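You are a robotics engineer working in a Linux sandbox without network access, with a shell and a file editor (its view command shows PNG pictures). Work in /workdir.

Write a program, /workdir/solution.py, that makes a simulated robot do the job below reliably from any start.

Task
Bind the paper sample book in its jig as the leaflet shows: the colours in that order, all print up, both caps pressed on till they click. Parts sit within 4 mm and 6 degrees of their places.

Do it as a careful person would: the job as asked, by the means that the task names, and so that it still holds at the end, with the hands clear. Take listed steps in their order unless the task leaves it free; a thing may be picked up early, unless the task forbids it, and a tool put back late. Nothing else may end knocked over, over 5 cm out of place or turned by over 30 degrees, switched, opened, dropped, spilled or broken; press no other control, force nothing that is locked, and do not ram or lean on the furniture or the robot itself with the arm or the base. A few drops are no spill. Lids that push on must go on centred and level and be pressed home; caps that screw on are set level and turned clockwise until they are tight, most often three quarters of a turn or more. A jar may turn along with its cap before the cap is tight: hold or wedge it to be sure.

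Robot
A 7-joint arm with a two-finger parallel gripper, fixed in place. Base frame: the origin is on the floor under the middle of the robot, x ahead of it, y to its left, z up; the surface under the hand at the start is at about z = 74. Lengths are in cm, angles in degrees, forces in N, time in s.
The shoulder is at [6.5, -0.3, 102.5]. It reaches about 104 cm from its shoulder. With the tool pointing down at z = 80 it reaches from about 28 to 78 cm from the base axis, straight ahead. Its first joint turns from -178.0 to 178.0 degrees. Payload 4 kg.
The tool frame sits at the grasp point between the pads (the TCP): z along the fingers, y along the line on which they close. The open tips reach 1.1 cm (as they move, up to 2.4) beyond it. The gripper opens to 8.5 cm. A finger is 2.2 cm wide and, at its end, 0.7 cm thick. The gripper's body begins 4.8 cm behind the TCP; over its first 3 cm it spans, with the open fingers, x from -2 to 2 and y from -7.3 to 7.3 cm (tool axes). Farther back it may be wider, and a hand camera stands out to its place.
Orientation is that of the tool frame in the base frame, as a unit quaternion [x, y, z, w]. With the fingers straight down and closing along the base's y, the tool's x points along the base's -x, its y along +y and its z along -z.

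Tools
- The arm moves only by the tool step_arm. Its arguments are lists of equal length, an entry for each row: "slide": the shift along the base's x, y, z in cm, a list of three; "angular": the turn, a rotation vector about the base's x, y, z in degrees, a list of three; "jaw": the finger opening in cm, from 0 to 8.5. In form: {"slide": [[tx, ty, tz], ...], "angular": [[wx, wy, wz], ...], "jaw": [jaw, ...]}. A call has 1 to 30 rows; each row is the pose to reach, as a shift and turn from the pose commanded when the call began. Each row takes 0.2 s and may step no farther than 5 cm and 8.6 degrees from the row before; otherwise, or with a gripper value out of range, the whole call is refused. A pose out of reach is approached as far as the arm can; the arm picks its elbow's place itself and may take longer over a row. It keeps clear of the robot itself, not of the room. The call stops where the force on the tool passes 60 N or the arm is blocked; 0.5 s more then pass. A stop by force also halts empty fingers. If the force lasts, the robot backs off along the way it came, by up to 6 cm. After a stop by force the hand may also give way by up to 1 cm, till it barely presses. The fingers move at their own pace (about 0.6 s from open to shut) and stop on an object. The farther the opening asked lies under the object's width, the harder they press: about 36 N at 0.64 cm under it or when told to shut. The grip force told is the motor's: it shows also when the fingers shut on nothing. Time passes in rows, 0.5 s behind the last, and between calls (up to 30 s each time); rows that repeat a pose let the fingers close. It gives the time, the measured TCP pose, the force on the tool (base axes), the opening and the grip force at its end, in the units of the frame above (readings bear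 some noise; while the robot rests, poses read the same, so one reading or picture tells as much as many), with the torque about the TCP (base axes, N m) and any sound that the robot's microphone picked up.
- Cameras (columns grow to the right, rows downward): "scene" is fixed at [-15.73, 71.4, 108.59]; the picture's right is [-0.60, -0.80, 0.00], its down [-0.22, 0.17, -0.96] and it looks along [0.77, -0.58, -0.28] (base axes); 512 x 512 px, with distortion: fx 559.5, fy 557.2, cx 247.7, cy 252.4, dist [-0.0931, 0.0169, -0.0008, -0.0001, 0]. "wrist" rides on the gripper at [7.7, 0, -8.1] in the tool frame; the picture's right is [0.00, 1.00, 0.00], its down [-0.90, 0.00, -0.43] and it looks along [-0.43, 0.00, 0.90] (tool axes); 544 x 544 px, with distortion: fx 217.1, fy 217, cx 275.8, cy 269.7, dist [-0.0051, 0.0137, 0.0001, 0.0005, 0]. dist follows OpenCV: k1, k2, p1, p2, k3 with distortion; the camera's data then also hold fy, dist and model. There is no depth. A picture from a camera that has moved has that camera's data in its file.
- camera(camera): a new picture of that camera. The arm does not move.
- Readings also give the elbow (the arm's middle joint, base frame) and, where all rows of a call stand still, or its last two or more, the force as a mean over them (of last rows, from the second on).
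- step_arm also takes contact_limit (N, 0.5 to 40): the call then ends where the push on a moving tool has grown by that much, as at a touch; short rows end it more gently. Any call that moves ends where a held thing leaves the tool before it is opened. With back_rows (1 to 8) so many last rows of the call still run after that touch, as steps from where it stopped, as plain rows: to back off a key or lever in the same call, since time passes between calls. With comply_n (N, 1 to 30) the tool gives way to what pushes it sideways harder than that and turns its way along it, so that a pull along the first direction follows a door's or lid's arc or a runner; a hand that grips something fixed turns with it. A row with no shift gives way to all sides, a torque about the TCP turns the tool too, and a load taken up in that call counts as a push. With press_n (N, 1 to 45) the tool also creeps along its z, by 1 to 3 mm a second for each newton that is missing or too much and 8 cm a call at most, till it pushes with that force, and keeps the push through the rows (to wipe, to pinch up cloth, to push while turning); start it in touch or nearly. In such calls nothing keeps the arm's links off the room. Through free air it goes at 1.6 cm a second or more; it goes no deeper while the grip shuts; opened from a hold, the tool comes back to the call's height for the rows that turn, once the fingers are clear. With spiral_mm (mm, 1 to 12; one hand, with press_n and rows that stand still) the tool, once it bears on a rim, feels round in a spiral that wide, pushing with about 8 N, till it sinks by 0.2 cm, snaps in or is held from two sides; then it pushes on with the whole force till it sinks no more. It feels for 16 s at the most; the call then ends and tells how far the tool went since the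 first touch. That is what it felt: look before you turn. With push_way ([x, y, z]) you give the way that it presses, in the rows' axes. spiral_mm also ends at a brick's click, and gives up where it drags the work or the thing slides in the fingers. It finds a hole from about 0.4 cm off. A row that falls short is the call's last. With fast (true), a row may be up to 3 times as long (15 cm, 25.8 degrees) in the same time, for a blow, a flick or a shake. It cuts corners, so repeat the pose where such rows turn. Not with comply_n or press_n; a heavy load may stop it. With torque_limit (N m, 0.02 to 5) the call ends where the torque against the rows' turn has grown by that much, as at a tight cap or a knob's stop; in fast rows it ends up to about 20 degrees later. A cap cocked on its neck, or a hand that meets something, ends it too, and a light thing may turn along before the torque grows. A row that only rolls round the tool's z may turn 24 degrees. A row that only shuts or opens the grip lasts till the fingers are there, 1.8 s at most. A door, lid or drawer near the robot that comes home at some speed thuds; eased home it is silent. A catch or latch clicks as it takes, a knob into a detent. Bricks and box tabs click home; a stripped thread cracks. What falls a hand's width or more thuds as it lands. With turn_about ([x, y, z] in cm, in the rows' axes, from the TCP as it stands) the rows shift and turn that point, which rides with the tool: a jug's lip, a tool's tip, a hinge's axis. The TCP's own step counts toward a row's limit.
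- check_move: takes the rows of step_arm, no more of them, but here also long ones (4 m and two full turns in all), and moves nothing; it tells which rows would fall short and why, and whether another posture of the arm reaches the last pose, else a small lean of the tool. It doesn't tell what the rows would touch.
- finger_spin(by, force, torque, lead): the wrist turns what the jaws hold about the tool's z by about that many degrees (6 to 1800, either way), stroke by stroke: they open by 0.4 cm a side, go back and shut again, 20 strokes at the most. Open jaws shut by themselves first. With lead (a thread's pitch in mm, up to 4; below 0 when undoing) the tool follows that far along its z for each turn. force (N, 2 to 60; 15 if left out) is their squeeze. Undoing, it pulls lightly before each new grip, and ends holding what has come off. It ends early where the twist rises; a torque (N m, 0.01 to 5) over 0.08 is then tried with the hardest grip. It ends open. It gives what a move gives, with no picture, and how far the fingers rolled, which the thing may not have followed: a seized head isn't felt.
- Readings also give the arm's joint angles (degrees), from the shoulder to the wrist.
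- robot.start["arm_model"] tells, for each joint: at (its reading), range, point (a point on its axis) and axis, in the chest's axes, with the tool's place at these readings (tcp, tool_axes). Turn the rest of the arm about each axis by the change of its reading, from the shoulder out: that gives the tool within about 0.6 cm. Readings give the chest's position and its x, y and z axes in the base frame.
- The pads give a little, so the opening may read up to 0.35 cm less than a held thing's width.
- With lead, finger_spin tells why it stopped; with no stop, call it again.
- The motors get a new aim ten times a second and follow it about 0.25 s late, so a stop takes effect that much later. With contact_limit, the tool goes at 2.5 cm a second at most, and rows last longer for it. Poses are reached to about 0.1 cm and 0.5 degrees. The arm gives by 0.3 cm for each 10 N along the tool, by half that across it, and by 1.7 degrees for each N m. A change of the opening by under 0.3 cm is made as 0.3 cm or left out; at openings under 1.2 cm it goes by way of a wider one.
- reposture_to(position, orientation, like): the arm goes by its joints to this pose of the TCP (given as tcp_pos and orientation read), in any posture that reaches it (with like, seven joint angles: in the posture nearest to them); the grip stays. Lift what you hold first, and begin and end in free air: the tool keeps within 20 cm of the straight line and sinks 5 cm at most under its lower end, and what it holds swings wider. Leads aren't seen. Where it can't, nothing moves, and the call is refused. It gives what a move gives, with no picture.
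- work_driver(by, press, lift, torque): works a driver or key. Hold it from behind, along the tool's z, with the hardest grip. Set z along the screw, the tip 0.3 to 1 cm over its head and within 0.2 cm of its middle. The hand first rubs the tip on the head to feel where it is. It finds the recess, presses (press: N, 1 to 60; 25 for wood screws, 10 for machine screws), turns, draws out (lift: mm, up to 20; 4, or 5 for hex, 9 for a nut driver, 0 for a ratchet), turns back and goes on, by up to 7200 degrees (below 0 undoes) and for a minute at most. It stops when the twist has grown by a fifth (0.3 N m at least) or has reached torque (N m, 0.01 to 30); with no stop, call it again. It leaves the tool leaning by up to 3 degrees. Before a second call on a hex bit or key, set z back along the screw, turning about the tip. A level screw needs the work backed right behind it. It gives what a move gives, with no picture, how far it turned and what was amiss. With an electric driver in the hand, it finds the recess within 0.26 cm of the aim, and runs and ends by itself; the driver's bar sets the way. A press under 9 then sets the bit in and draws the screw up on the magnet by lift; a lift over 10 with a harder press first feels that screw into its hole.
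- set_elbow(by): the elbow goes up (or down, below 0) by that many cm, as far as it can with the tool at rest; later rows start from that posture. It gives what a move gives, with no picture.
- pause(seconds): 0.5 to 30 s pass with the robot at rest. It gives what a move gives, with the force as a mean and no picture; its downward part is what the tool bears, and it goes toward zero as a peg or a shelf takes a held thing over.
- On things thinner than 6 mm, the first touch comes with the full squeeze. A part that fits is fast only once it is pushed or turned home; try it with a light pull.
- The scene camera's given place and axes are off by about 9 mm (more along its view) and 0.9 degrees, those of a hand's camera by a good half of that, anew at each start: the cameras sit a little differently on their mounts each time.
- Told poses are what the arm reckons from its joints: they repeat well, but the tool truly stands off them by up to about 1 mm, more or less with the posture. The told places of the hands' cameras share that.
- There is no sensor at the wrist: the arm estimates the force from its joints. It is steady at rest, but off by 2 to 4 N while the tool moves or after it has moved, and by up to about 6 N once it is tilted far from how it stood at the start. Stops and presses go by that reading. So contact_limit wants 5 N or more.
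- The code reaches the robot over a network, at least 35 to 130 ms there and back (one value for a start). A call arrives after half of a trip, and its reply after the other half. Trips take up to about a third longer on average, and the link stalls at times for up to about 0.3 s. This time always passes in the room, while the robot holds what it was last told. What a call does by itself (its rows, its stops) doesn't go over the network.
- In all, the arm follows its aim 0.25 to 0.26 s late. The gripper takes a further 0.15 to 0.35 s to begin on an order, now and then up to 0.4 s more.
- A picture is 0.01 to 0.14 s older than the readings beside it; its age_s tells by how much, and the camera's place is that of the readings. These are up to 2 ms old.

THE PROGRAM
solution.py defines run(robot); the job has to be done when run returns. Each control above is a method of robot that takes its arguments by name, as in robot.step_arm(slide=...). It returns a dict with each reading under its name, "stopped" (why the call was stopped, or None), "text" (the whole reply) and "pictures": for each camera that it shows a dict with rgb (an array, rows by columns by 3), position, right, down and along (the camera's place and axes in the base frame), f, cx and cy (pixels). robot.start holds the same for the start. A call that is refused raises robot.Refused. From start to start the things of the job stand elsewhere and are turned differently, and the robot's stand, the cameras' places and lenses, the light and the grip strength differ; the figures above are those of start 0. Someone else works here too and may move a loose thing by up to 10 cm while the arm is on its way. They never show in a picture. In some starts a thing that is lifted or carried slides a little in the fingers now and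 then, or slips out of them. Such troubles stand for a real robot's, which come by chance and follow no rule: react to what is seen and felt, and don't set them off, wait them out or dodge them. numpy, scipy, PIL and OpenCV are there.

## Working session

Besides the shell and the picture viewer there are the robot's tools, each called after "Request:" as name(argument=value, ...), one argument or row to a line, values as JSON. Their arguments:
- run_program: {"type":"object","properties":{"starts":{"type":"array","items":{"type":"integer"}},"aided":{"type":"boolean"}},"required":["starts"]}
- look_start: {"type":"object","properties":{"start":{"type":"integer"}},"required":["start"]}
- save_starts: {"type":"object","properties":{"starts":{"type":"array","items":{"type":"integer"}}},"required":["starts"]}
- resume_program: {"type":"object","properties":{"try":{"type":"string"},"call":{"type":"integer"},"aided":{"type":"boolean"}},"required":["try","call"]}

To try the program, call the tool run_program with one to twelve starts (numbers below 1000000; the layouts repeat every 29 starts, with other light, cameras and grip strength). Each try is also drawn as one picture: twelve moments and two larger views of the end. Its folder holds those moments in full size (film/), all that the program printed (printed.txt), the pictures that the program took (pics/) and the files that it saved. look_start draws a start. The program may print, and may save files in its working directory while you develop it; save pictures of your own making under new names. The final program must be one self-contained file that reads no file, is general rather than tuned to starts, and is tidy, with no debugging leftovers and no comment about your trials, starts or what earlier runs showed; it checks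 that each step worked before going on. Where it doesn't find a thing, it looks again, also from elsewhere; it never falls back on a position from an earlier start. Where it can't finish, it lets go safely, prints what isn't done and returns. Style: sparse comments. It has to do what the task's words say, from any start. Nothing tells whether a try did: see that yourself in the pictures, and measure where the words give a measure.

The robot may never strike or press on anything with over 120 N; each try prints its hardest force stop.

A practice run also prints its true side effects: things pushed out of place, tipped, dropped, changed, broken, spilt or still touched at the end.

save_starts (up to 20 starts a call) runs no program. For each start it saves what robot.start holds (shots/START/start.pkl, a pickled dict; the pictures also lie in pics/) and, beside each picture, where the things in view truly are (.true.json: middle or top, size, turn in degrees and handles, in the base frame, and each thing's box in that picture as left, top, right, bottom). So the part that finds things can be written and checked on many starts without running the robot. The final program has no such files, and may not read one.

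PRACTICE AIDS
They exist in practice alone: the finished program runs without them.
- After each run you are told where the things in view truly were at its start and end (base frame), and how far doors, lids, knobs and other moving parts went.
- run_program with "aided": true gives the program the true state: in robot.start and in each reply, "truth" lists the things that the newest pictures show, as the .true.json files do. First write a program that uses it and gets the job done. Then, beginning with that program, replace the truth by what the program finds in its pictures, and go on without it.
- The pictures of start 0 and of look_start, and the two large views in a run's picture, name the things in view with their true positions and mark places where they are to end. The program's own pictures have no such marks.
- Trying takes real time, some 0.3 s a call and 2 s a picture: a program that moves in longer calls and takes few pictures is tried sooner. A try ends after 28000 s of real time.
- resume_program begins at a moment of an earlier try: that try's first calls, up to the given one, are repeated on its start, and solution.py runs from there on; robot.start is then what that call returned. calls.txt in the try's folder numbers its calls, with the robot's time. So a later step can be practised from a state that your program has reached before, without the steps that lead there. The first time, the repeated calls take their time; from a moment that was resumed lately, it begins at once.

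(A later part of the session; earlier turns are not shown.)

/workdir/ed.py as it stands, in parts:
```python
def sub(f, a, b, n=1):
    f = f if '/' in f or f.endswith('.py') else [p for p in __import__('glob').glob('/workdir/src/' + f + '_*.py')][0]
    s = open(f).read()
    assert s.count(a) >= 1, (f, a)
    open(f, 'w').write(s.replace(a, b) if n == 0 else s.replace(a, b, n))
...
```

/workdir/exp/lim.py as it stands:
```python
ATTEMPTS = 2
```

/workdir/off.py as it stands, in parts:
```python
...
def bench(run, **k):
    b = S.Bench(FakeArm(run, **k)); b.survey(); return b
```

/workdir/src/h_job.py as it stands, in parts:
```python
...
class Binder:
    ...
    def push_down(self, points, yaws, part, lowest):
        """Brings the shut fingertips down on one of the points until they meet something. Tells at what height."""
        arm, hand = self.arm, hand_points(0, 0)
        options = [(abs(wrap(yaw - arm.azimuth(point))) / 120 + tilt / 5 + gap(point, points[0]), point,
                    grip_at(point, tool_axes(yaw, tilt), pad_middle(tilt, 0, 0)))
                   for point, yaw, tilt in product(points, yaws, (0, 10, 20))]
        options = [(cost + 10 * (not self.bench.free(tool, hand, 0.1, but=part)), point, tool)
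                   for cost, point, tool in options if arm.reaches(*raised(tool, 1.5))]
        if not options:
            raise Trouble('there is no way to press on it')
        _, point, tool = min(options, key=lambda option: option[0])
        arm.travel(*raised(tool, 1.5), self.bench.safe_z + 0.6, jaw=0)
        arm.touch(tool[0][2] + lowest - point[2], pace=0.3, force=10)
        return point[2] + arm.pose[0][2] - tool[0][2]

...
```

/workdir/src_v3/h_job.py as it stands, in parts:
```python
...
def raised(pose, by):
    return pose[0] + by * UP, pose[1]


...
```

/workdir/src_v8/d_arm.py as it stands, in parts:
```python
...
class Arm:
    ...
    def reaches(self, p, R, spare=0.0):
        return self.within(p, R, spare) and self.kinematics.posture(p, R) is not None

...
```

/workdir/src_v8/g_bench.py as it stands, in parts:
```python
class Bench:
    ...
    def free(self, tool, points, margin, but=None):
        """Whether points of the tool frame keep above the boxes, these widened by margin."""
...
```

```bash
cd /workdir && cat src/d_arm.py; cat src/a_head.py
```

```text
WRIST, REACH = 30.95, 72.3


class Kinematics:
    def __init__(self, start):
        model = start['arm_model']
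        self.at = np.array(model['at'], float)
        self.low, self.high = np.array(model['range'], float).T
        self.point = np.array(model['point'], float) + start['chest position']
        self.axis = unit(np.array(model['axis'], float))
        self.tcp = np.array(model['tcp'], float) + start['chest position']
        self.axes = squared(np.array(model['tool_axes'], float).T)
        self.shoulder = at_height(self.point[0], self.point[1][2])

    def forward(self, q):
        R, t, points, axes = np.eye(3), np.zeros(3), [], []
        for axis, point, angle in zip(self.axis, self.point, q - self.at):
            points.append(R @ point + t)
            axes.append(R @ axis)
            step = turn(axis * angle)
            t, R = t + R @ (point - step @ point), R @ step
        return R @ self.tcp + t, R @ self.axes, np.array(points), np.array(axes)

    def solve(self, p, R, q):
        free = [0, 1, 3, 4, 5, 6]
        for _ in range(40):
            tcp, tool, points, axes = self.forward(q)
            error = np.r_[p - tcp, 30 * cv2.Rodrigues(R @ tool.T)[0].ravel()]
            if np.abs(error).max() < 0.01:
                return wrap(q)
            J = np.c_[np.cross(axes, tcp - points), 30 * axes].T[:, free]
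            step = np.degrees(np.linalg.solve(J.T @ J + 0.5 * np.eye(6), J.T @ error))
            q[free] += step * min(1, 25 / np.abs(step).max())
        return None

    def posture(self, p, R):
        """An elbow-up posture for the pose, clear of the joints' ends, or None."""
        azimuth = yaw_of(p - WRIST * R[:, 2] - self.shoulder)
        roll = np.degrees(np.arctan2(-R[0, 1], R[1, 1])) - azimuth + 180
        for swing in (0, 20, -20, 40, -40, 60, -60, 80, -80):
            q = self.solve(p, R, np.array([azimuth + swing / 2, 35, swing, 75, 0, 70, roll], float))
            if q is None and swing == 0:
                return None
            if q is not None and q[3] > 13 and np.all((q > self.low + 12) & (q < self.high - 12)):
                return q
        return None


class Arm:
    """Keeps track of the commanded pose (p, R), which the rows of a call start from."""

    def __init__(self, robot):
        self.robot, self.reading = robot, robot.start
        self.kinematics = Kinematics(robot.start)
        self.p, self.R = self.pose
        self.jaw = 8.5
        self.lens, self.gains = np.zeros(9), np.ones(3)
        self.clicked = False

    @property
    def pose(self):
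        return np.array(self.reading['tcp_pos'], float), Rotation.from_quat(self.reading['orientation']).as_matrix()

    @property
    def opening(self):
        return self.reading['gripper_width']

    def wrist(self, p, R):
        return p - WRIST * R[:, 2] - self.kinematics.shoulder

    def azimuth(self, p):
        return yaw_of(p - self.kinematics.shoulder)

    def within(self, p, R, spare=0.0):
        return np.linalg.norm(self.wrist(p, R)) < REACH + 0.5 - spare

    def reaches(self, p, R, spare=0.0):
        return self.within(p, R, spare) and self.kinematics.posture(p, R) is not None

    def drawn_in(self, p, R):
        """p, shifted level towards the base as far as the arm's reach demands."""
        wrist = self.wrist(p, R)
        most = np.sqrt(max(REACH ** 2 - wrist[2] ** 2, 1))
        return p - at_height(wrist, 0) * max(0, 1 - most / np.hypot(*wrist[:2]))

    def order(self, control, **arguments):
        try:
            self.reading = getattr(self.robot, control)(**arguments)
        except self.robot.Refused as refusal:
            raise Trouble(f'the robot refused a move ({refusal})') from refusal

    def follow(self, poses, jaw=None, **options):
        """Runs through the poses, a row each. Returns False where a touch that was asked for ends it."""
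        self.jaw = self.jaw if jaw is None else jaw
        size = 30 if np.allclose(poses[0][1], poses[-1][1], atol=0.2) and len(poses) <= 30 else 24
        for first in range(0, len(poses), size):
            rows = poses[first:first + size]
            self.order('step_arm', slide=[(p - self.p).tolist() for p, _ in rows], jaw=[float(self.jaw)] * len(rows),
                       angular=[turn_of(R @ self.R.T).tolist() for _, R in rows], **options)
            text, stopped = self.reading['text'], self.reading['stopped']
            heard = ' '.join(line for line in text.splitlines() if line.startswith('heard'))
            self.clicked |= 'snap' in heard or 'click' in heard
            self.p, self.R = self.pose if stopped or 'out of reach' in text else rows[-1]
            if stopped and 'left the tool' in stopped:
                raise Slipped('it slipped out of the fingers')
            if stopped and options:
                return False
            if stopped:
                raise Trouble(f'the arm was stopped ({stopped})')
            if np.linalg.norm(self.p - rows[-1][0]) > 1 or np.linalg.norm(turn_of(self.R @ rows[-1][1].T)) > 4:
                raise OutOfReach('the arm does not reach there')
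        return True

    def move(self, p=None, R=None, jaw=None, pace=3.0, hold=1, **options):
        """Moves in a straight line, by pace cm a row."""
        shift = np.zeros(3) if p is None else p - self.p
        swing = np.zeros(3) if R is None else turn_of(R @ self.R.T)
        count = max(1, int(np.ceil(max(np.linalg.norm(shift) / pace, np.linalg.norm(swing) / 7))))
        shares = np.r_[np.arange(1, count + 1) / count, np.ones(hold)]
        return self.follow([(self.p + s * shift, turn(s * swing) @ self.R) for s in shares], jaw, **options)

    def settle(self, p, R, point):
        """Goes to the pose and takes out what remains of the error at a point of the tool frame."""
        self.move(p, R, pace=1.0)
        for _ in range(3):
            error = spot((p, R), *point) - spot(self.pose, *point)
            if np.hypot(*error[:2]) < 0.03:
                break
            self.move(self.p + 0.8 * at_height(error, 0))

    def touch(self, z, pace=0.25, force=6):
        """Goes down until z. Tells whether it met something on the way."""
        return not self.move(at_height(self.p, z), pace=pace, contact_limit=force)

    def press(self, force):
        """Pushes down on what the tool touches. The way slants inward, as the loaded arm gives outward."""
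        self.move(self.p - 3.5 * UP - 0.6 * heading(self.azimuth(self.p)), pace=0.15, contact_limit=force)

    def grip(self, jaw):
        self.move(jaw=jaw, hold=3)

    def rise(self, z, pace=3.0):
        """Goes straight up to z, or as straight as the reach allows."""
        if z > self.p[2] + 0.05:
            heights = np.linspace(self.p[2], z, int((z - self.p[2]) / pace) + 2)[1:]
            self.follow([(self.drawn_in(at_height(self.p, h), self.R), self.R) for h in np.r_[heights, z]])

    def unwind(self):
        """Goes by the joints to a plain posture high over the bench, out of any that is twisted."""
        with suppress(OutOfReach):
            self.rise(self.p[2] + 7)
        azimuth = float(np.clip(self.azimuth(self.p), -30, 75))
        p = at_height(self.kinematics.shoulder + 48 * heading(azimuth), BENCH_Z + 34)
        self.order('reposture_to', position=p.tolist(), like=[azimuth, 20, 0, 80, 0, 80, 0],
                   orientation=Rotation.from_matrix(tool_axes(azimuth)).as_quat().tolist())
        self.p, self.R = self.pose

    def withdraw(self, z):
        try:
            self.rise(z)
        except OutOfReach:
            self.unwind()

    def arc(self, p, R):
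        """The rows of a way round the base on which the last joint stays off its ends."""
        ends = []
        for at, axes in ((self.p, self.R), (p, R)):
            wrist, yaw = self.wrist(at, axes), tool_yaw(axes)
            azimuth = yaw_of(wrist)
            ends.append([np.hypot(*wrist[:2]), azimuth, at[2], wrap(yaw - azimuth), turn([0, 0, -yaw]) @ axes])
        (*start, lean), (*end, last_lean) = ends
        start[3] += 360 * round((self.reading['joint angles'][6] - start[3]) / 360)
        end[3] = min((r for r in end[3] + np.array([-360, 0, 360]) if abs(r) < 190), key=lambda r: abs(r - start[3]))
        tip = turn_of(last_lean @ lean.T)

        def pose_at(share):
            radius, azimuth, z, roll = np.add(start, share * np.subtract(end, start))
            axes = turn([0, 0, azimuth + roll]) @ turn(share * tip) @ lean
            at = at_height(self.kinematics.shoulder + radius * heading(azimuth) + WRIST * axes[:, 2], z)
            return self.drawn_in(at, axes), axes

        for count in range(1, 200):
            poses = [pose_at(share) for share in np.linspace(0, 1, count + 1)]
            if all(np.linalg.norm(b[0] - a[0]) < 3.5 and np.linalg.norm(turn_of(b[1] @ a[1].T)) < 7
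                   for a, b in zip(poses, poses[1:])):
                return poses[1:] + poses[-1:]

    def travel(self, p, R, safe_z, jaw=None):
        """Goes to the pose with the TCP at safe_z or higher on the way across."""
        self.withdraw(safe_z)
        if abs(self.reading['joint angles'][4]) > 135 or self.reading['joint angles'][5] < -20:
            with suppress(Trouble):
                self.unwind()
        over = at_height(p, max(p[2], safe_z))
        try:
            self.follow(self.arc(over, R), jaw)
        except OutOfReach:
            self.unwind()
            self.follow(self.arc(over, R), jaw)
        if p[2] < safe_z - 0.05:
            self.move(self.drawn_in(p, R))

    def look(self, blinds):
        picture = self.robot.camera(camera='wrist')['pictures']['wrist']
        return View(picture, self.lens, self.gains, self.pose, self.opening, blinds)
"""Binds the paper sample book: posts into the jig, ten leaves over them, two caps on top.

Lengths are in cm, angles in degrees. A pose is a pair (position, rotation matrix).
"""
from contextlib import suppress
from dataclasses import dataclass
from itertools import product

import cv2
import numpy as np
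from scipy.ndimage import gaussian_filter1d
from scipy.optimize import least_squares
from scipy.spatial.transform import Rotation

# The leaflet's order, from the bottom up, with each leaf's colour beside the tray's wood.
LEAVES = {
    'grey': (0.85, 0.88, 0.97), 'purple': (0.86, 0.66, 1.31), 'blue': (0.55, 0.91, 1.56),
    'green': (0.55, 1.04, 0.72), 'yellow': (1.33, 1.38, 0.67), 'orange': (1.29, 0.92, 0.51),
    'red': (1.21, 0.46, 0.49), 'pink': (1.34, 0.98, 1.32), 'white': (1.42, 1.56, 1.84),
    'black': (0.39, 0.42, 0.49)}
WOOD = np.array([1.12, 1.0, 0.83])

BENCH_Z = 74.0
HOLE_X, HOLE_Y = 5.55, 1.7
POST_LENGTH, POST_RADIUS, TIP_RADIUS = 7.6, 0.3, 0.2
HEAD_RADIUS, HEAD_HEIGHT = 0.8, 0.6
CAP_RADIUS, CAP_HEIGHT = 0.8, 1.2
CAMERA_AT = np.array([7.7, 0.0, -8.1])
UP = np.array([0.0, 0.0, 1.0])
ATTEMPTS = 14


@dataclass(frozen=True)
class Plate:
    """A box with its origin in the middle of its top; its two holes, if any, are at the +x end."""
    length: float
    width: float
    height: float
    hole: float = 0.0
    round: bool = False


PAD = Plate(13.5, 5.6, 0.7, 0.36)
BOARD = Plate(13.5, 5.6, 0.3, 0.36)
JIG = Plate(18.0, 9.0, 2.2, 0.86)
TRAY = Plate(84.0, 32.0, 1.2)
RAIL = Plate(0.7, 9.5, 0.7)
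HOLDER = Plate(2.8, 2.8, 0.7)
LEAFLET_ZONE = Plate(84.0, 20.0, 27.0)
RAIL_X, SOCKET_DEPTH = 3.7, 0.6
HOLES = np.array([[HOLE_X, HOLE_Y, 0.0], [HOLE_X, -HOLE_Y, 0.0]])


class Trouble(Exception):
    """A step did not work."""


class Slipped(Trouble):
    """The held part left the fingers."""


class OutOfReach(Trouble):
    """The arm fell short of a pose."""


def best_of(fits):
    """The best of (pose, score) pairs."""
    return max(fits, key=lambda found: found[1])


def cheapest_first(options):
    return sorted(options, key=lambda option: option[0])


def plate_of(name):
    return BOARD if name in ('grey', 'black') else PAD


def unit(v):
    return v / np.linalg.norm(v, axis=-1, keepdims=True)


def turn(degrees):
    return cv2.Rodrigues(np.radians(np.array(degrees, float)))[0]


def squared(R):
    """The rotation matrix nearest to R."""
    return Rotation.from_matrix(R).as_matrix()


def turn_of(R):
    return Rotation.from_matrix(R).as_rotvec(degrees=True)


def heading(yaw):
    return np.array([np.cos(np.radians(yaw)), np.sin(np.radians(yaw)), 0.0])


def yaw_of(v):
    return np.degrees(np.arctan2(v[1], v[0]))


def wrap(angle):
    return (angle + 180) % 360 - 180


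def at_height(p, z):
    return np.array([p[0], p[1], z])


def gap(a, b):
    return np.hypot(a[0] - b[0], a[1] - b[1])


def level(p):
    return p, np.eye(3)


def raised(pose, by):
    return pose[0] + by * UP, pose[1]


def compose(a, b):
    return a[0] + a[1] @ b[0], a[1] @ b[1]


def inverse(pose):
    return -pose[1].T @ pose[0], pose[1].T


def spot(pose, x=0.0, y=0.0, z=0.0):
    return pose[0] + pose[1] @ [x, y, z]


def covers(plate, pose, p, margin=0.0):
    x, y, _ = spot(inverse(pose), *p)
    return abs(x) < plate.length / 2 + margin and abs(y) < plate.width / 2 + margin


def angle_between(a, b):
    return np.degrees(np.arccos(np.clip(unit(a) @ unit(b), -1, 1)))


def tool_yaw(R):
    return yaw_of(np.cross(UP, R[:, 1]))


def tool_axes(yaw, tilt=0.0):
    """Fingers down with the camera on the side of yaw; a positive tilt raises the camera."""
    return turn([0, 0, yaw]) @ turn([0, -tilt, 0]) @ np.diag([1.0, -1.0, -1.0])


def tip_reach(opening):
    return np.interp(opening, [0, 1.7, 2.5, 4.0, 5.65, 7.05, 8.5], [2.45, 2.46, 2.42, 2.29, 2.02, 1.67, 1.13])
```

```bash
cd /workdir && cat src/f_parts.py; sed -n 288,365p src/h_job.py; grep -n "def hand_points" -A25 src/*.py | head -60
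```

```text
def hand_points(opening, shut):
    """Points all over the hand and its camera, in the tool frame, from the one opening to the other."""
    finger = ((0, 0), (0.35, 0), (0.7, 0), (0, 0.8), (0.85, 0.8), (0, 1.6), (1.0, 1.6),
              (1.3, 2.6), (1.8, 3.6), (2.6, 4.6))
    points = [(x, side * (width / 2 + out), tip_reach(width) - back) for width in (opening, shut) for side in (-1, 1)
              for x in np.linspace(-1.1, 1.1, 4) for out, back in finger]
    points += [(x, y, -4.8) for x in (-2, 0, 2) for y in np.linspace(-7.3, 7.3, 15)]
    points += [(*(4.6 * heading(a))[:2], -z) for a in range(0, 360, 20) for z in range(9, 34, 2)]
    points += [(x, y, z) for x in (5, 7, 9.3) for y in np.linspace(-6, 6, 11) for z in (-7.5, -10.5)]
    return np.array(points)


def pad_middle(tilt, depth, opening):
    """Where the fingers bear on a thing, in the tool frame, if their lowest corner is depth under that."""
    sin, cos = abs(np.sin(np.radians(tilt))) + 1e-9, np.cos(np.radians(tilt))
    across = min(depth / sin, 2.2)
    back = (2 * depth - across * sin) / cos / 2
    return np.array([np.sign(tilt) * (across / 2 - 1.1), 0, tip_reach(opening) - back])


def fingertip_z(tool, opening):
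    return min(spot(tool, x, 0, tip_reach(opening))[2] for x in (-1.1, 1.1))


def grip_at(point, R, local):
    return point - R @ local, R


def corners_of(length, width, bottom, top):
    return np.array(list(product((-length / 2, length / 2), (-width / 2, width / 2), (bottom, top))))


class Part:
    """A thing to be handled. pose is where it was last seen; sure is whether it should still be there.

    sway and play bound a fit on the bench and in the fingers; slides are the (ahead, down, pitch) tried after a slip.
    corners are those of a box round it, and top is where a finger may bear on it as it lies.
    """
    squeeze, least_share, bloom = 0.0, 0.5, 0.3

    def __init__(self, name):
        self.name, self.pose, self.hint = name, None, None
        self.sure = self.in_hand = self.fitted = False

    def channel(self, pose):
        return by_hue_first

    def fit(self, views, pose, sigma, spans, **options):
        return fit_pose(views, self.outline, pose, sigma, spans,
                        channel=self.channel(pose), bloom=self.bloom, **options)

    def firm(self, grip):
        return grip

    def gripped(self, held):
        return held[0] * [1, 0, 1], held[1]


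class Leaf(Part):
    bloom = 1e-3
    width, squeeze, openings = PAD.width, PAD.width - 0.8, (7.2, 6.5)
    corners = corners_of(PAD.length, PAD.width, -PAD.height, 0)
    sway, play, least_share = (0.5, 0.5, 0.15, 1, 0.6, 4), (0.5, 0.2, 0.3, 1, 4, 1), 0.68
    slides = [(x, z, pitch) for x in (-0.6, 0, 0.6) for z in (0, 0.4, 0.8, 1.2) for pitch in (-12, -6, 0, 6, 12)]

    def __init__(self, name):
        super().__init__(name)
        self.plate, self.tint, self.contrast = plate_of(name), None, None

    @property
    def top(self):
        """A leaf that leans sideways jams on its foot unless it is drawn by its upper edge."""
        return spot(self.pose, 0, np.clip(5 * self.pose[1][2, 1], -1.2, 1.2))

    def channel(self, pose):
        return None

    def outline(self, pose, view):
        return plate_outline(self.plate, pose, view)

    def boxes(self):
        return [(self.plate, self.pose)]

    def grips(self, yaws, tilts):
        """(cost, tool pose) for grips across the width; at yaw 0 the camera is over the holes."""
        deepest = self.plate.height + 0.4
        for yaw, tilt in product(yaws, tilts):
            R, skew = self.pose[1] @ tool_axes(yaw, tilt), abs(yaw - 180 * round(yaw / 180))
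            for depth in deepest + np.array([0.2] * (tilt > 25) + [0, -0.18, -0.33, -0.46, -0.58]):
                for x in np.linspace(-3.5, 3.5, 15):
                    cost = abs(tilt) / 12 + abs(x) / 2 + 6 * (deepest - depth) + skew / 2.5
                    yield cost, grip_at(spot(self.pose, x), R, pad_middle(tilt, depth, self.width))

    def firm(self, grip):
        """Fingertips that cannot get below the leaf have to bear on what it lies on, or they ride up over its edges."""
        short = fingertip_z(grip, self.width) + self.plate.height
        return raised(grip, -(short + 0.18) * (short > 0))

    def gripped(self, held):
        """The closing fingers square the leaf between them."""
        pivot = np.array([0, 0, tip_reach(self.width) - 0.7])
        side = held[1][:, 1] * np.sign(held[1][1, 1])
        square = turn(np.degrees(np.cross(side, [0, 1, 0])))
        return super().gripped((pivot + square @ (held[0] - pivot), square @ held[1]))


class Post(Part):
    width, openings = 2 * POST_RADIUS, (2.6, 1.8)
    corners = corners_of(2 * HEAD_RADIUS, 2 * HEAD_RADIUS, 0, POST_LENGTH)
    sway, play = (0.15, 0.15, 0.03, 0.5, 0.5, 1e-2), (0.05, 0.1, 0.03, 0.5, 2, 1e-2)
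    slides = [(0, 0, pitch) for pitch in range(-16, 17, 2)]

    @property
    def standing(self):
        return self.pose[1][2, 2] > 0.9

    @property
    def top(self):
        return spot(self.pose, z=HEAD_HEIGHT / 2) + HEAD_RADIUS * UP

    def channel(self, pose):
        """In the plain picture, the edges of a lying post are lost in its shadow."""
        return by_hue_first if self.in_hand or pose[1][2, 2] > 0.9 else by_hue

    def outline(self, pose, view):
        return post_outline(pose, view, sunk=pose[1][2, 2] > 0.9 and not self.in_hand)

    def boxes(self):
        return [(Plate(0.7, 0.7, 0, round=self.standing), (spot(self.pose, z=z) + 0.3 * UP, np.eye(3)))
                for z in np.linspace(0, POST_LENGTH - 0.3, 8)]

    def grips(self, azimuth, tilts):
        """(cost, tool pose) for grips on the shaft; tilts are those for a lying post, the best first."""
        if self.standing:
            point = spot(self.pose, z=POST_LENGTH - 1.5)
            for swing, tilt in product(range(-135, 136, 15), (0, 12, 24, 36)):
                R = tool_axes(azimuth + swing, tilt)
                yield abs(swing) / 60 + tilt / 12, grip_at(point, R, pad_middle(tilt, 1.4, self.width))
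            return
        for way, tilt, z, depth in product((-1, 1), tilts, (2.2, 3, 4, 5, 6), (0.55, 0.43, 0.32, 0.22)):
            R = tool_axes(yaw_of(way * self.pose[1][:, 2]), tilt)
            cost = tilts.index(tilt) / 2 + abs(z - 4) / 3 + 0.6 / depth ** 1.5
            yield cost, grip_at(spot(self.pose, z=z), R, pad_middle(tilt, depth, self.width))


class Cap(Part):
    width, openings = CAP_RADIUS + CAP_HEIGHT / 2, (3.2, 2.4)
    corners = corners_of(2 * CAP_RADIUS, 2 * CAP_RADIUS, -CAP_HEIGHT / 2, CAP_HEIGHT / 2)
    sway, play = (0.2, 0.2, 0.02, 1, 1, 1e-2), (0.1, 0.1, 0.02, 0.1, 1, 1e-2)
    slides = []

    @property
    def upright(self):
        return self.pose[1][2, 2] > 0.8

    @property
    def top(self):
        return self.pose[0] + CAP_RADIUS * UP

    def outline(self, pose, view):
        return cap_outline(pose, view)

    def boxes(self):
        size = 2 * (CAP_RADIUS if abs(self.pose[1][2, 2]) > 0.9 else 1.0)
        return [(Plate(size, size, 0, round=True), (self.pose[0] + 0.7 * UP, np.eye(3)))]

    def fit(self, views, pose, sigma, spans, **options):
        """Shadows and highlights hide parts of a cap's outline, in hue others than in the plain picture."""
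        plain = super().fit(views, pose, sigma, spans, **options)
        hue = fit_pose(views, self.outline, pose, sigma, spans, channel=by_hue, bloom=self.bloom, **options)
        pose = hue[0] if hue[1] > plain[1] + 0.1 else plain[0]
        return pose, (plain[1] + hue[1]) / 2 * any(stands_out(view, pose[0]) for view in views)

    def grips(self, azimuth, tilts, any_way=False):
        """(cost, tool pose); with any_way, a lying cap may also be taken off its middle or by its ends."""
        axis = self.pose[1][:, 2]
        if abs(axis[2]) < 0.6:
            yaws = [(6 * (swing % 180 > 0), yaw_of(axis) + swing) for swing in range(0, 360, 90 if any_way else 180)]
            depths, shifts = (0.6, 0.45), (0, 0.3, 0.6, 0.9) if any_way else (0,)
        else:
            yaws, depths, shifts = [(0, azimuth + swing) for swing in range(-165, 181, 15)], (0.42, 0.3), (0, 0.35, 0.6)
        for (cost, yaw), tilt, depth, shift in product(yaws, tilts, depths, shifts):
            cost += abs(wrap(yaw - azimuth)) / 120 + abs(tilt - tilts[0]) / 15 + 2 * shift - 4 * depth
            for x in {shift, -shift} if tilt == 0 or shift == 0 or (any_way and shift < 0.7) else ():
                point = self.pose[0] + x * heading(yaw)
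                yield cost, grip_at(point, tool_axes(yaw, tilt), pad_middle(tilt, depth, self.width))
        found = [find_tip(view, tip, radius) for tip in self.bench.tips]
        for post, tip in zip(self.bench.posts, found):
            if tip is not None:
                post.pose = tip - POST_LENGTH * UP, np.eye(3)
        return [tip is not None for tip in found]

    # Leaves

    def over_posts(self, leaf, z):
        """The leaf's pose with its holes over the tips and its underside at z, as square to the jig as they allow."""
        tips = self.bench.tips
        yaw = yaw_of(tips[0] - tips[1]) - 90
        R = turn([0, 0, yaw + np.clip(wrap(yaw_of(self.bench.jig[1][:, 0]) - yaw), -1.5, 1.5)])
        return at_height(tips.mean(0) - HOLE_X * R[:, 0], z + leaf.plate.height), R

    def can_thread(self, leaf, held, spare):
        tools = [compose(self.over_posts(leaf, z), inverse(held)) for z in (self.bench.tip_z + 1.5, self.bench.book_z)]
        return all(self.arm.reaches(*tool, spare=spare) for tool in tools)

    def lay_leaf(self, leaf):
        bench = self.bench

        def grip_with(tilts, spare):
            return self.choose(leaf, leaf.grips((0,), tilts), lambda held: self.can_thread(leaf, held, spare))

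        def plan():
            return grip_with((0, 12, 24), 1.5) or grip_with((0, 12, 24, 36), 0.3)

        if gap(spot(leaf.pose, HOLE_X), bench.tips.mean(0)) < 0.4 and leaf.pose[0][2] < bench.tip_z:
            return self.seat(leaf)
        for _ in range(3):
            if not self.face_down(leaf):
                break
            self.restage_leaf(leaf, flip=True)
        else:
            raise Trouble(f'the {leaf.name} leaf lies print down')
        if not plan():
            self.restage_leaf(leaf, flip=False)
        self.pick(leaf, plan)
        self.watch_held()
        self.thread(leaf)
        self.seat(leaf)

    def face_down(self, leaf):
        """Whether a leaf that has been in the hand no longer shows its print."""
        if leaf is not self.last_held:
            return False
        contrast = print_contrast(self.bench.view_of(leaf.pose[0], 17), leaf.pose)
        print('contrast', leaf.name, contrast, leaf.contrast)
        return contrast < 0.42 * leaf.contrast

    def leaf_parking(self, leaf, held, flip):
        """A tool pose that lays the held leaf on free rails or, to flip it, stands it past upright at their end."""
        bench = self.bench
        outline = on_plate(level(0.15 * UP), np.linspace(-7, 7, 15), np.linspace(-4.4, 4.4, 9))
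        options = []
        for slot in bench.slots:
            if gap(slot[0], self.arm.kinematics.shoulder) > REACH - 4 or not bench.free(slot, outline, 0.2, but=leaf):
                continue
            for cost, way in enumerate((slot, reversed_pose(slot))):
                poses = [raised(way, leaf.plate.height + 0.1)]
                if flip:
                    poses = [(spot(way, -5.0 * end, 0, 6.1), way[1] @ turn([0, 105 * end, 0])) for end in (1, -1)]
                cost += gap(slot[0], bench.jig[0]) / 20
                options += [(cost + 20 * drop, compose(raised(pose, drop), inverse(held)))
                            for pose in poses for drop in (0, 0.5, 1) if leaf.in_hand or not drop]
        return self.choose(leaf, [(cost, tool) for cost, tool in options if tool[1][2, 2] < -0.4])

    def restage_leaf(self, leaf, flip):
        """Takes the leaf in any way that reaches it and lays it down near the robot, turned over if asked."""
        def plan():
            yaws = [way + skew for way in (180, 0) for skew in (0, 6, -6, 12, -12)]
            grips = leaf.grips(yaws, (15, 30, 40, 48, 55, 62))
            return self.choose(leaf, grips, lambda held: self.leaf_parking(leaf, leaf.gripped(held), flip))

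        flip = flip and bool(plan())
        self.free_up(leaf, plan)
        self.pick(leaf, plan)
src/f_parts.py:3:def hand_points(opening, shut):
src/f_parts.py-4-    """Points all over the hand and its camera, in the tool frame, from the one opening to the other."""
src/f_parts.py-5-    finger = ((0, 0), (0.35, 0), (0.7, 0), (0, 0.8), (0.85, 0.8), (0, 1.6), (1.0, 1.6),
src/f_parts.py-6-              (1.3, 2.6), (1.8, 3.6), (2.6, 4.6))
src/f_parts.py-7-    points = [(x, side * (width / 2 + out), tip_reach(width) - back) for width in (opening, shut) for side in (-1, 1)
src/f_parts.py-8-              for x in np.linspace(-1.1, 1.1, 4) for out, back in finger]
src/f_parts.py-9-    points += [(x, y, -4.8) for x in (-2, 0, 2) for y in np.linspace(-7.3, 7.3, 15)]
src/f_parts.py-10-    points += [(*(4.6 * heading(a))[:2], -z) for a in range(0, 360, 20) for z in range(9, 34, 2)]
src/f_parts.py-11-    points += [(x, y, z) for x in (5, 7, 9.3) for y in np.linspace(-6, 6, 11) for z in (-7.5, -10.5)]
src/f_parts.py-12-    return np.array(points)
src/f_parts.py-13-
src/f_parts.py-14-
src/f_parts.py-15-def pad_middle(tilt, depth, opening):
src/f_parts.py-16-    """Where the fingers bear on a thing, in the tool frame, if their lowest corner is depth under that."""
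src/f_parts.py-17-    sin, cos = abs(np.sin(np.radians(tilt))) + 1e-9, np.cos(np.radians(tilt))
src/f_parts.py-18-    across = min(depth / sin, 2.2)
src/f_parts.py-19-    back = (2 * depth - across * sin) / cos / 2
src/f_parts.py-20-    return np.array([np.sign(tilt) * (across / 2 - 1.1), 0, tip_reach(opening) - back])
src/f_parts.py-21-
src/f_parts.py-22-
src/f_parts.py-23-def fingertip_z(tool, opening):
src/f_parts.py-24-    return min(spot(tool, x, 0, tip_reach(opening))[2] for x in (-1.1, 1.1))
src/f_parts.py-25-
src/f_parts.py-26-
src/f_parts.py-27-def grip_at(point, R, local):
src/f_parts.py-28-    return point - R @ local, R
```

```bash
cd /workdir && ls runs | tail -8; cat runs/044*/printed.txt | cut -c1-200 | head -60; cat runs/044*/calls.txt | tail -70 | cut -c1-220; ls runs/044*/film runs/044*/pics
```

```text
042_start146
042_start147
042_start148
042_start157
042_start168
042_start179
043_start146
044_start146
black: resumed
black: there is no way to grip it
FAILED there is no way to grip it
513 751.1 s step_arm
514 752.5 s step_arm
515 753.5 s step_arm
516 755.3 s step_arm
517 756.3 s step_arm
518 757.8 s step_arm
519 758.8 s step_arm
520 760.6 s step_arm
521 761.6 s step_arm
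522 764.8 s step_arm
523 765.8 s step_arm
524 767.5 s step_arm
525 769.9 s step_arm
526 775.0 s step_arm
527 775.1 s camera
528 778.1 s step_arm
529 778.2 s camera
530 781.3 s step_arm
531 781.4 s camera
532 787.8 s step_arm
533 788.7 s step_arm
534 788.8 s camera
535 794.5 s step_arm
536 799.3 s step_arm
537 800.7 s step_arm
538 802.1 s step_arm
539 803.1 s step_arm
540 804.9 s step_arm
541 805.9 s step_arm
542 807.4 s step_arm
543 808.4 s step_arm
544 810.2 s step_arm
545 811.2 s step_arm
546 814.4 s step_arm
547 815.4 s step_arm
548 817.2 s step_arm
549 819.4 s step_arm
550 824.4 s step_arm
551 824.5 s camera
552 827.6 s step_arm
553 827.7 s camera
554 830.8 s step_arm
555 830.8 s camera
556 837.4 s step_arm
557 838.4 s step_arm
558 838.5 s camera
559 844.4 s step_arm
560 847.6 s step_arm
561 849.0 s step_arm
562 850.8 s step_arm
563 851.8 s step_arm
564 853.6 s step_arm
565 854.6 s step_arm
566 857.0 s step_arm
567 858.0 s step_arm
568 859.8 s step_arm
569 860.8 s step_arm
570 863.0 s step_arm
571 864.0 s step_arm
572 865.8 s step_arm
573 868.2 s step_arm
574 871.6 s step_arm
575 871.7 s camera
576 874.8 s step_arm
577 874.9 s camera
578 878.1 s step_arm
579 878.2 s camera
580 884.7 s step_arm
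581 885.7 s step_arm
582 885.8 s camera
runs/044_start146/film:
00_702s.png
01_702s.png
02_740s.png
03_740s.png
04_781s.png
05_781s.png
06_824s.png
07_824s.png
08_868s.png
09_868s.png
10_886s.png
11_886s.png

runs/044_start146/pics:
538_wrist.json
538_wrist.png
540_wrist.json
540_wrist.png
542_wrist.json
542_wrist.png
545_wrist.json
545_wrist.png
547_wrist.json
547_wrist.png
549_wrist.json
549_wrist.png
552_wrist.json
552_wrist.png
557_wrist.json
557_wrist.png
574_wrist.json
574_wrist.png
576_wrist.json
576_wrist.png
579_wrist.json
579_wrist.png
582_wrist.json
582_wrist.png
600_wrist.json
600_wrist.png
602_wrist.json
602_wrist.png
604_wrist.json
604_wrist.png
607_wrist.json
607_wrist.png
625_wrist.json
625_wrist.png
627_wrist.json
627_wrist.png
629_wrist.json
629_wrist.png
632_wrist.json
632_wrist.png
```

```bash
cd /workdir && python3 -c "
import cv2, numpy as np
d='runs/044_start146/'
fs=['pics/545_wrist.png','pics/547_wrist.png','pics/549_wrist.png','pics/552_wrist.png','film/04_781s.png','film/05_781s.png']
ims=[cv2.resize(cv2.imread(d+f),(544,544)) for f in fs]
cv2.imwrite('/tmp/m.png',np.vstack([np.hstack(ims[:3]),np.hstack(ims[3:])]))"; ls runs/044_start146; cat exp/full.py; cat mk.sh; cat lg.sh; cat dev_hook.py | head -60
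```

```text
calls.txt
film
film.png
log.txt
pics
printed.txt
snap_001.pkl
snap_002.pkl
snap_003.pkl
snap_004.pkl
snap_005.pkl
snap_006.pkl
snap_007.pkl
snap_008.pkl
snap_009.pkl
snap_010.pkl
snap_011.pkl
snap_012.pkl
snap_013.pkl
snap_014.pkl
snap_015.pkl
snap_016.pkl
snap_017.pkl
snap_018.pkl
snap_019.pkl
snap_020.pkl
solution.py
state.pkl

def state_of(job):
    b = job.bench
    return dict(gains=job.arm.gains, lens=job.arm.lens, floor=b.floor, tray=b.tray, jig=b.jig, slots=b.slots, holders=b.holders,
                parts=[(p.pose, p.sure, p.fitted) for p in b.posts + b.leaves + b.caps], tints=[l.tint for l in b.leaves], contrasts=[l.contrast for l in b.leaves], last=job.last_held and job.last_held.name, hints=[p.hint for p in b.parts], p=job.arm.p, R=job.arm.R, jaw=job.arm.jaw)

def restore(job, S):
    b = job.bench
    job.arm.gains = S.get('gains', np.ones(3)); job.arm.lens = S['lens']; b.floor, b.tray, b.jig, b.slots, b.holders = (S[k] for k in ('floor', 'tray', 'jig', 'slots', 'holders'))
    job.arm.p, job.arm.R, job.arm.jaw = S['p'], S['R'], S['jaw']
    for part, (pose, sure, fitted) in zip(b.posts + b.leaves + b.caps, S['parts']):
        part.pose, part.sure, part.fitted = pose, sure, fitted
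    for l, t in zip(b.leaves, S.get('tints', [np.zeros(3)] * 10)): l.tint = t
    for l, t in zip(b.leaves, S.get('contrasts', [0.2] * 9 + [0.5])): l.contrast = t
    for p, t in zip(b.parts, S.get('hints', [None] * 14)): p.hint = t
    job.last_held = {p.name: p for p in b.parts}.get(S.get('last'))
    def once(): del b.locate_jig
    b.survey, b.locate_jig = lambda: None, once

RESUME = None
EXPERIMENT = None
INJECT, MOST = {}, 1
#INSERT

def run(robot):
    robot = Spy(robot)
    job = Binder(robot)
    states = {}
    robot.job, robot.inject, robot.most = job, INJECT, MOST
    see_to = job.see_to
    def spy(part, *a):
        states[robot.calls] = (robot.calls, _pickle.loads(_pickle.dumps(state_of(job))))
        states.setdefault(part.name, states[robot.calls])
        print('=== begin', part.name, robot.calls)
        return see_to(part, *a)
    job.see_to = spy
    if RESUME: restore(job, _pickle.loads(RESUME))
    try:
        if EXPERIMENT: EXPERIMENT(job)
        else: job.bind()
        say('finished')
    except Trouble as t:
        say('FAILED', t)
    finally:
        _pickle.dump(dict(state_of(job), states=states), open('state.pkl', 'wb'))
        print('lens', job.arm.lens, 'floor', job.bench.floor)
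#!/bin/bash
# usage: mk.sh experiment.py   -> solution.py = sources + hook + experiment
cd /workdir; cat src/[a-y]_*.py dev_hook.py "$1" > solution.py; python3 -m py_compile solution.py
#!/bin/bash
# lg.sh run 'from-pattern' nlines
awk -v p="$2" 'f||index($0,p){f=1;print}' runs/$1/log.txt | head -${3:-60} | sed -E "s/ M \[[^]]*\]//; s/step //; s/stopped in row ([0-9]+): the force on the tool ch.*/STOP \1/; s/'contact_limit'/cl/" | awk '/^\[[0-9]+\] snap/{printf "s%s ", $3; next}{print}' | cut -c1-${4:-170}


import pickle as _pickle, time as _time
np.set_printoptions(precision=2, suppress=True, linewidth=220)


_out = open('log.txt', 'w')
_print = print
def print(*a):
    _print(*a, file=_out, flush=True)
def say(*a):
    print(*a); _print(*a)


class Spy:
    def __init__(s, robot, verbose=True):
        s.r = robot; s.start = robot.start; s.Refused = robot.Refused; s.n = 0; s.calls = 0; s.last = robot.start; s.verbose = verbose; s.tag = ''
        s.job = None; s.inject = {}; s.drops = {}; s.most = 1; s.rng = np.random.default_rng(int(robot.start['pictures']['wrist']['rgb'].sum()) if 'wrist' in robot.start.get('pictures', {}) else 1)
    def __getattr__(s, name):
        f = getattr(s.r, name)
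        def call(**kw):
            part = s.job.part if s.job else None
            n = len(kw.get('jaw', []))
            if (name == 'step_arm' and part and len(kw) == 3 and n > 3 and np.ptp(kw['slide'], axis=0).max() > 1.5 and s.drops.get(part.name, 0) < s.most
                    and s.rng.random() < s.inject.get(type(part).__name__, 0) * n / 20):
                s.drops[part.name] = s.drops.get(part.name, 0) + 1
                k = int(s.rng.integers(1, n)); m = min(n, k + 3); jaw = kw['jaw'][0]
                f(slide=kw['slide'][:m], angular=kw['angular'][:m], jaw=[jaw] * k + [part.width + 1.0] * (m - k))
                L = dict(f(slide=[[0, 0, 0]] * 3, angular=[[0, 0, 0]] * 3, jaw=[jaw] * 3)); s.calls += 2
                L['stopped'] = 'INJECTED: the held thing left the tool'
            else:
                L = f(**kw); s.calls += 1
            if name == 'camera':
                s.n += 1
                R = {'pictures': {k: dict(v) for k, v in L['pictures'].items()}, 'truth': L.get('truth')}
                R['last'] = {k: v for k, v in s.last.items() if k not in ('pictures', 'truth')}
                _pickle.dump(R, open(f'snap_{s.n:03d}.pkl', 'wb'))
                if s.verbose: print(f'[{s.calls}] snap', s.n)
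            elif 'tcp_pos' in L:
                s.last = L
                extra = [l for l in L['text'].split('\n') if not l.startswith(('t:', 'tcp', 'orient', 'contact_f', 'moment', 'gripper_w', 'grip_f', 'joint', 'elbow', 'chest', 'joints allow', 'mean force', 'stopped in'))]
                opt = {k: v for k, v in kw.items() if k not in ('slide', 'angular', 'jaw', 'position', 'orientation', 'like')}
                Rm = Rotation.from_quat(L['orientation']).as_matrix()
                if s.verbose: print(f'[{s.calls}]', name[:4], opt or '', L['t'], L['tcp_pos'], 'yaw %.1f tilt %.1f' % (yaw_of(np.cross(UP, Rm[:, 1])), np.degrees(np.arcsin(Rm[2, 0]))), 'F', L['contact_force'], 'M', L['moment'], 'w', L['gripper_width'], L['grip_force'], 'q%d,%d' % tuple(L['joint angles'][4:6]), (L['stopped'] or '')[:90], extra or '')
            return L
        return call
```

View /tmp/m.png

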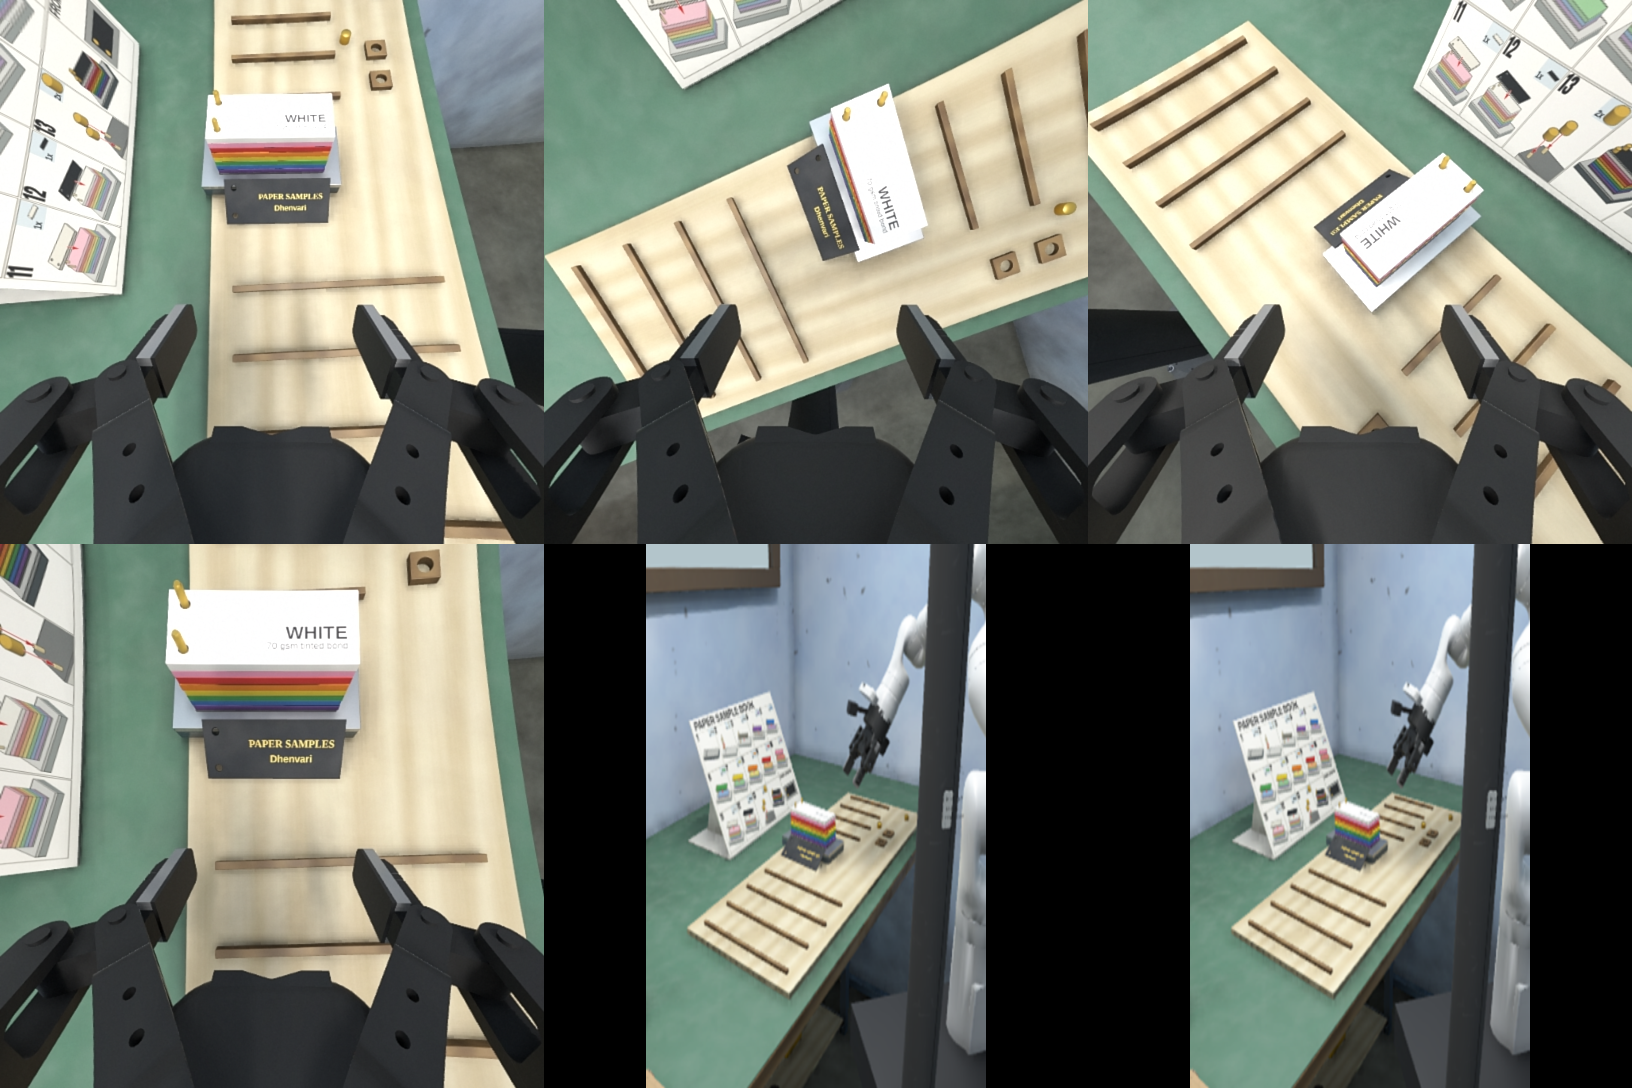

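```bash
cd /workdir && cat ed.py && python3 - <<'E'
from ed import *
sub('src/f_parts.py', """    points += [(x, y, -4.8) for x in (-2, 0, 2) for y in np.linspace(-7.3, 7.3, 15)]
""", """    points += [(x, y * (opening / 3 + span), z) for x in (-2, 0, 2) for y in np.linspace(-1, 1, 9)
               for span, z in ((3.6, -3), (4.6, -3.9))]
    points += [(x, y, -4.8) for x in (-2, 0, 2) for y in np.linspace(-7.3, 7.3, 15)]
""")
E
sed -n 1,16p src/f_parts.py; ./lg.sh 044_start146 'verified' 40 200
```

```text
def sub(f, a, b, n=1):
    f = f if '/' in f or f.endswith('.py') else [p for p in __import__('glob').glob('/workdir/src/' + f + '_*.py')][0]
    s = open(f).read()
    assert s.count(a) >= 1, (f, a)
    open(f, 'w').write(s.replace(a, b) if n == 0 else s.replace(a, b, n))
def between(f, a, b, new):
    f = [p for p in __import__('glob').glob('/workdir/src/' + f + '_*.py')][0]
    s = open(f).read(); i = s.index(a); j = s.index(b, i) if b else len(s)
    open(f, 'w').write(s[:i] + new + s[j:])


def hand_points(opening, shut):
    """Points all over the hand and its camera, in the tool frame, from the one opening to the other."""
    finger = ((0, 0), (0.35, 0), (0.7, 0), (0, 0.8), (0.85, 0.8), (0, 1.6), (1.0, 1.6),
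              (1.3, 2.6), (1.8, 3.6), (2.6, 4.6))
    points = [(x, side * (width / 2 + out), tip_reach(width) - back) for width in (opening, shut) for side in (-1, 1)
              for x in np.linspace(-1.1, 1.1, 4) for out, back in finger]
    points += [(x, y * (opening / 3 + span), z) for x in (-2, 0, 2) for y in np.linspace(-1, 1, 9)
               for span, z in ((3.6, -3), (4.6, -3.9))]
    points += [(x, y, -4.8) for x in (-2, 0, 2) for y in np.linspace(-7.3, 7.3, 15)]
    points += [(*(4.6 * heading(a))[:2], -z) for a in range(0, 360, 20) for z in range(9, 34, 2)]
    points += [(x, y, z) for x in (5, 7, 9.3) for y in np.linspace(-6, 6, 11) for z in (-7.5, -10.5)]
    return np.array(points)


verified 0.9 ('black', np.float64(0.11735671042226888))
[18]  737.5 [56.19, 30.52, 88.56] yaw -46.8 tilt 31.2 F [-1.2, 1.1, -1.1] w 8.52 0.0 q0,59  
[19]  740.5 [57.53, 20.7, 88.58] yaw 22.0 tilt 10.1 F [-0.5, -0.9, -0.7] w 8.52 0.1 q-1,45  
[20]  741.5 [57.49, 20.66, 87.38] yaw 21.9 tilt 9.9 F [-0.8, -0.9, -0.9] w 8.52 0.1 q-1,43  
s8 contrast black 0.5215329 0.5
[22]  746.9 [57.56, 20.7, 89.21] yaw 21.9 tilt 9.9 F [-0.7, 0.0, -0.5] w 8.52 0.1 q-1,46  
[23]  749.7 [64.03, 22.8, 89.16] yaw 89.9 tilt 9.7 F [-1.2, -0.3, -1.0] w 0.0 28.6 q6,66  
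[24]  751.1 [64.03, 22.86, 81.35] yaw 89.9 tilt 9.7 F [0.2, -1.9, 0.2] w 0.0 29.0 q7,56  
[25] {cl: 10} 752.5 [64.05, 22.85, 81.33] yaw 89.9 tilt 9.6 F [-2.1, -1.6, 1.7] w 0.0 28.9 q7,56 STOP 4
[26]  753.5 [64.08, 22.86, 81.31] yaw 90.2 tilt 9.6 F [-2.3, -1.7, 3.7] w 0.0 28.9 q8,56  
[27]  755.3 [62.63, 24.06, 80.96] yaw 90.3 tilt 9.7 F [-0.6, 1.9, 9.3] w 0.0 29.4 q8,53  
[28]  756.3 [62.55, 23.83, 81.09] yaw 90.2 tilt 9.7 F [0.0, 0.1, 2.6] w 0.0 29.2 q7,54  
[29] {cl: 8} 757.8 [62.47, 23.85, 80.91] yaw 90.2 tilt 9.8 F [-0.1, -1.6, -2.5] w 0.0 29.2 q7,53 STOP 4
[30]  758.8 [62.42, 23.72, 80.7] yaw 90.3 tilt 10.0 F [-1.4, -0.7, -0.9] w 0.0 28.4 q7,54  
[31]  760.6 [60.92, 24.65, 80.71] yaw 90.2 tilt 10.0 F [-1.1, -2.2, -1.6] w 0.0 29.2 q7,52  
[32]  761.6 [60.89, 24.66, 81.3] yaw 90.3 tilt 9.9 F [-1.0, -1.1, -1.4] w 0.0 28.8 q7,52  
[33] {cl: 8} 764.8 [60.89, 24.69, 78.28] yaw 90.3 tilt 9.9 F [-0.2, -0.4, -1.0] w 0.0 29.1 q8,49  
[34]  765.8 [60.93, 24.71, 78.18] yaw 90.2 tilt 10.0 F [-0.2, -0.4, 1.1] w 0.0 28.9 q8,49  
[35]  767.5 [59.33, 25.57, 78.06] yaw 90.2 tilt 10.0 F [-0.3, -2.8, -1.1] w 0.0 28.6 q8,47  
[36]  769.9 [59.31, 25.56, 88.67] yaw 90.2 tilt 10.0 F [-1.2, -0.6, -1.4] w 0.0 28.6 q6,60  
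[37]  775.0 [53.15, 34.11, 91.16] yaw -48.1 tilt 38.2 F [-0.8, 0.4, -0.5] w 8.52 0.1 q1,66  
s9 [39]  778.1 [55.84, 19.86, 95.9] yaw 21.9 tilt 15.2 F [-1.3, -0.5, -1.4] w 8.52 0.0 q-5,46  
s10 [41]  781.3 [63.73, 7.61, 91.18] yaw 91.9 tilt 38.0 F [-1.8, -3.0, -2.3] w 8.52 0.0 q-15,69  
s11 leaf share black 0.99 [63.29 22.96 76.65] [-0.3   0.33  0.9 ]
[43]  787.8 [56.2, 30.45, 88.66] yaw -47.0 tilt 31.1 F [-0.8, -0.6, -0.6] w 8.52 0.0 q-21,61  
[44]  788.7 [56.21, 30.38, 86.3] yaw -46.9 tilt 31.1 F [-1.5, 0.8, 0.3] w 8.52 0.1 q-22,58  
s12 verified 0.93 ('black', np.float64(0.10650223622265687))
[46]  794.5 [56.22, 30.35, 89.22] yaw -46.9 tilt 31.1 F [-0.1, 1.0, -0.4] w 8.52 0.0 q-20,61  
[47]  799.3 [63.99, 22.75, 89.21] yaw 89.8 tilt 10.1 F [-0.8, -1.2, -1.1] w 0.0 28.7 q-13,67  
[48]  800.7 [64.04, 22.76, 81.41] yaw 89.8 tilt 10.0 F [0.0, 0.5, -0.2] w 0.0 29.2 q-14,58  
[49] {cl: 10} 802.1 [64.04, 22.79, 81.4] yaw 89.6 tilt 10.1 F [-1.8, -0.4, 0.5] w 0.0 28.8 q-14,57 STOP 4
[50]  803.1 [64.05, 22.77, 81.37] yaw 89.8 tilt 10.0 F [-1.6, 0.5, 3.1] w 0.0 28.7 q-14,57  
[51]  804.9 [62.7, 23.94, 81.02] yaw 89.9 tilt 10.1 F [0.6, 1.5, 8.0] w 0.0 28.6 q-14,54  
[52]  805.9 [62.53, 23.63, 81.14] yaw 89.8 tilt 10.0 F [-0.7, -1.0, 2.4] w 0.0 28.7 q-14,55  
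[53] {cl: 8} 807.4 [62.5, 23.65, 81.0] yaw 89.8 tilt 10.1 F [-0.9, 0.7, -0.3] w 0.0 28.8 q-14,54 STOP 4
```

```bash
cd /workdir && python3 - <<'E'
from ed import *
sub('src/h_job.py', """                   for point, yaw, tilt in product(points, yaws, (0, 10, 20))]
        options = [(cost + 10 * (not self.bench.free(tool, hand, 0.1, but=part)), point, tool)
                   for cost, point, tool in options if arm.reaches(*raised(tool, 1.5))]
""", """                   for point, yaw, tilt in product(points, yaws, (0, 10, 20, 30))]
        clearances = ((hand, 0.1), (hand[hand[:, 2] < 0], 1))
        options = [(cost + 10 * sum(not self.bench.free(tool, *room, but=part) for room in clearances), point, tool)
                   for cost, point, tool in options if arm.reaches(*raised(tool, 1.5))]
""")
E
AT='[63.3,23.3,76.5]' python3 mkres.py 042_start146 534 'black' exp/lim.py
```

```text
resume at call 489
```

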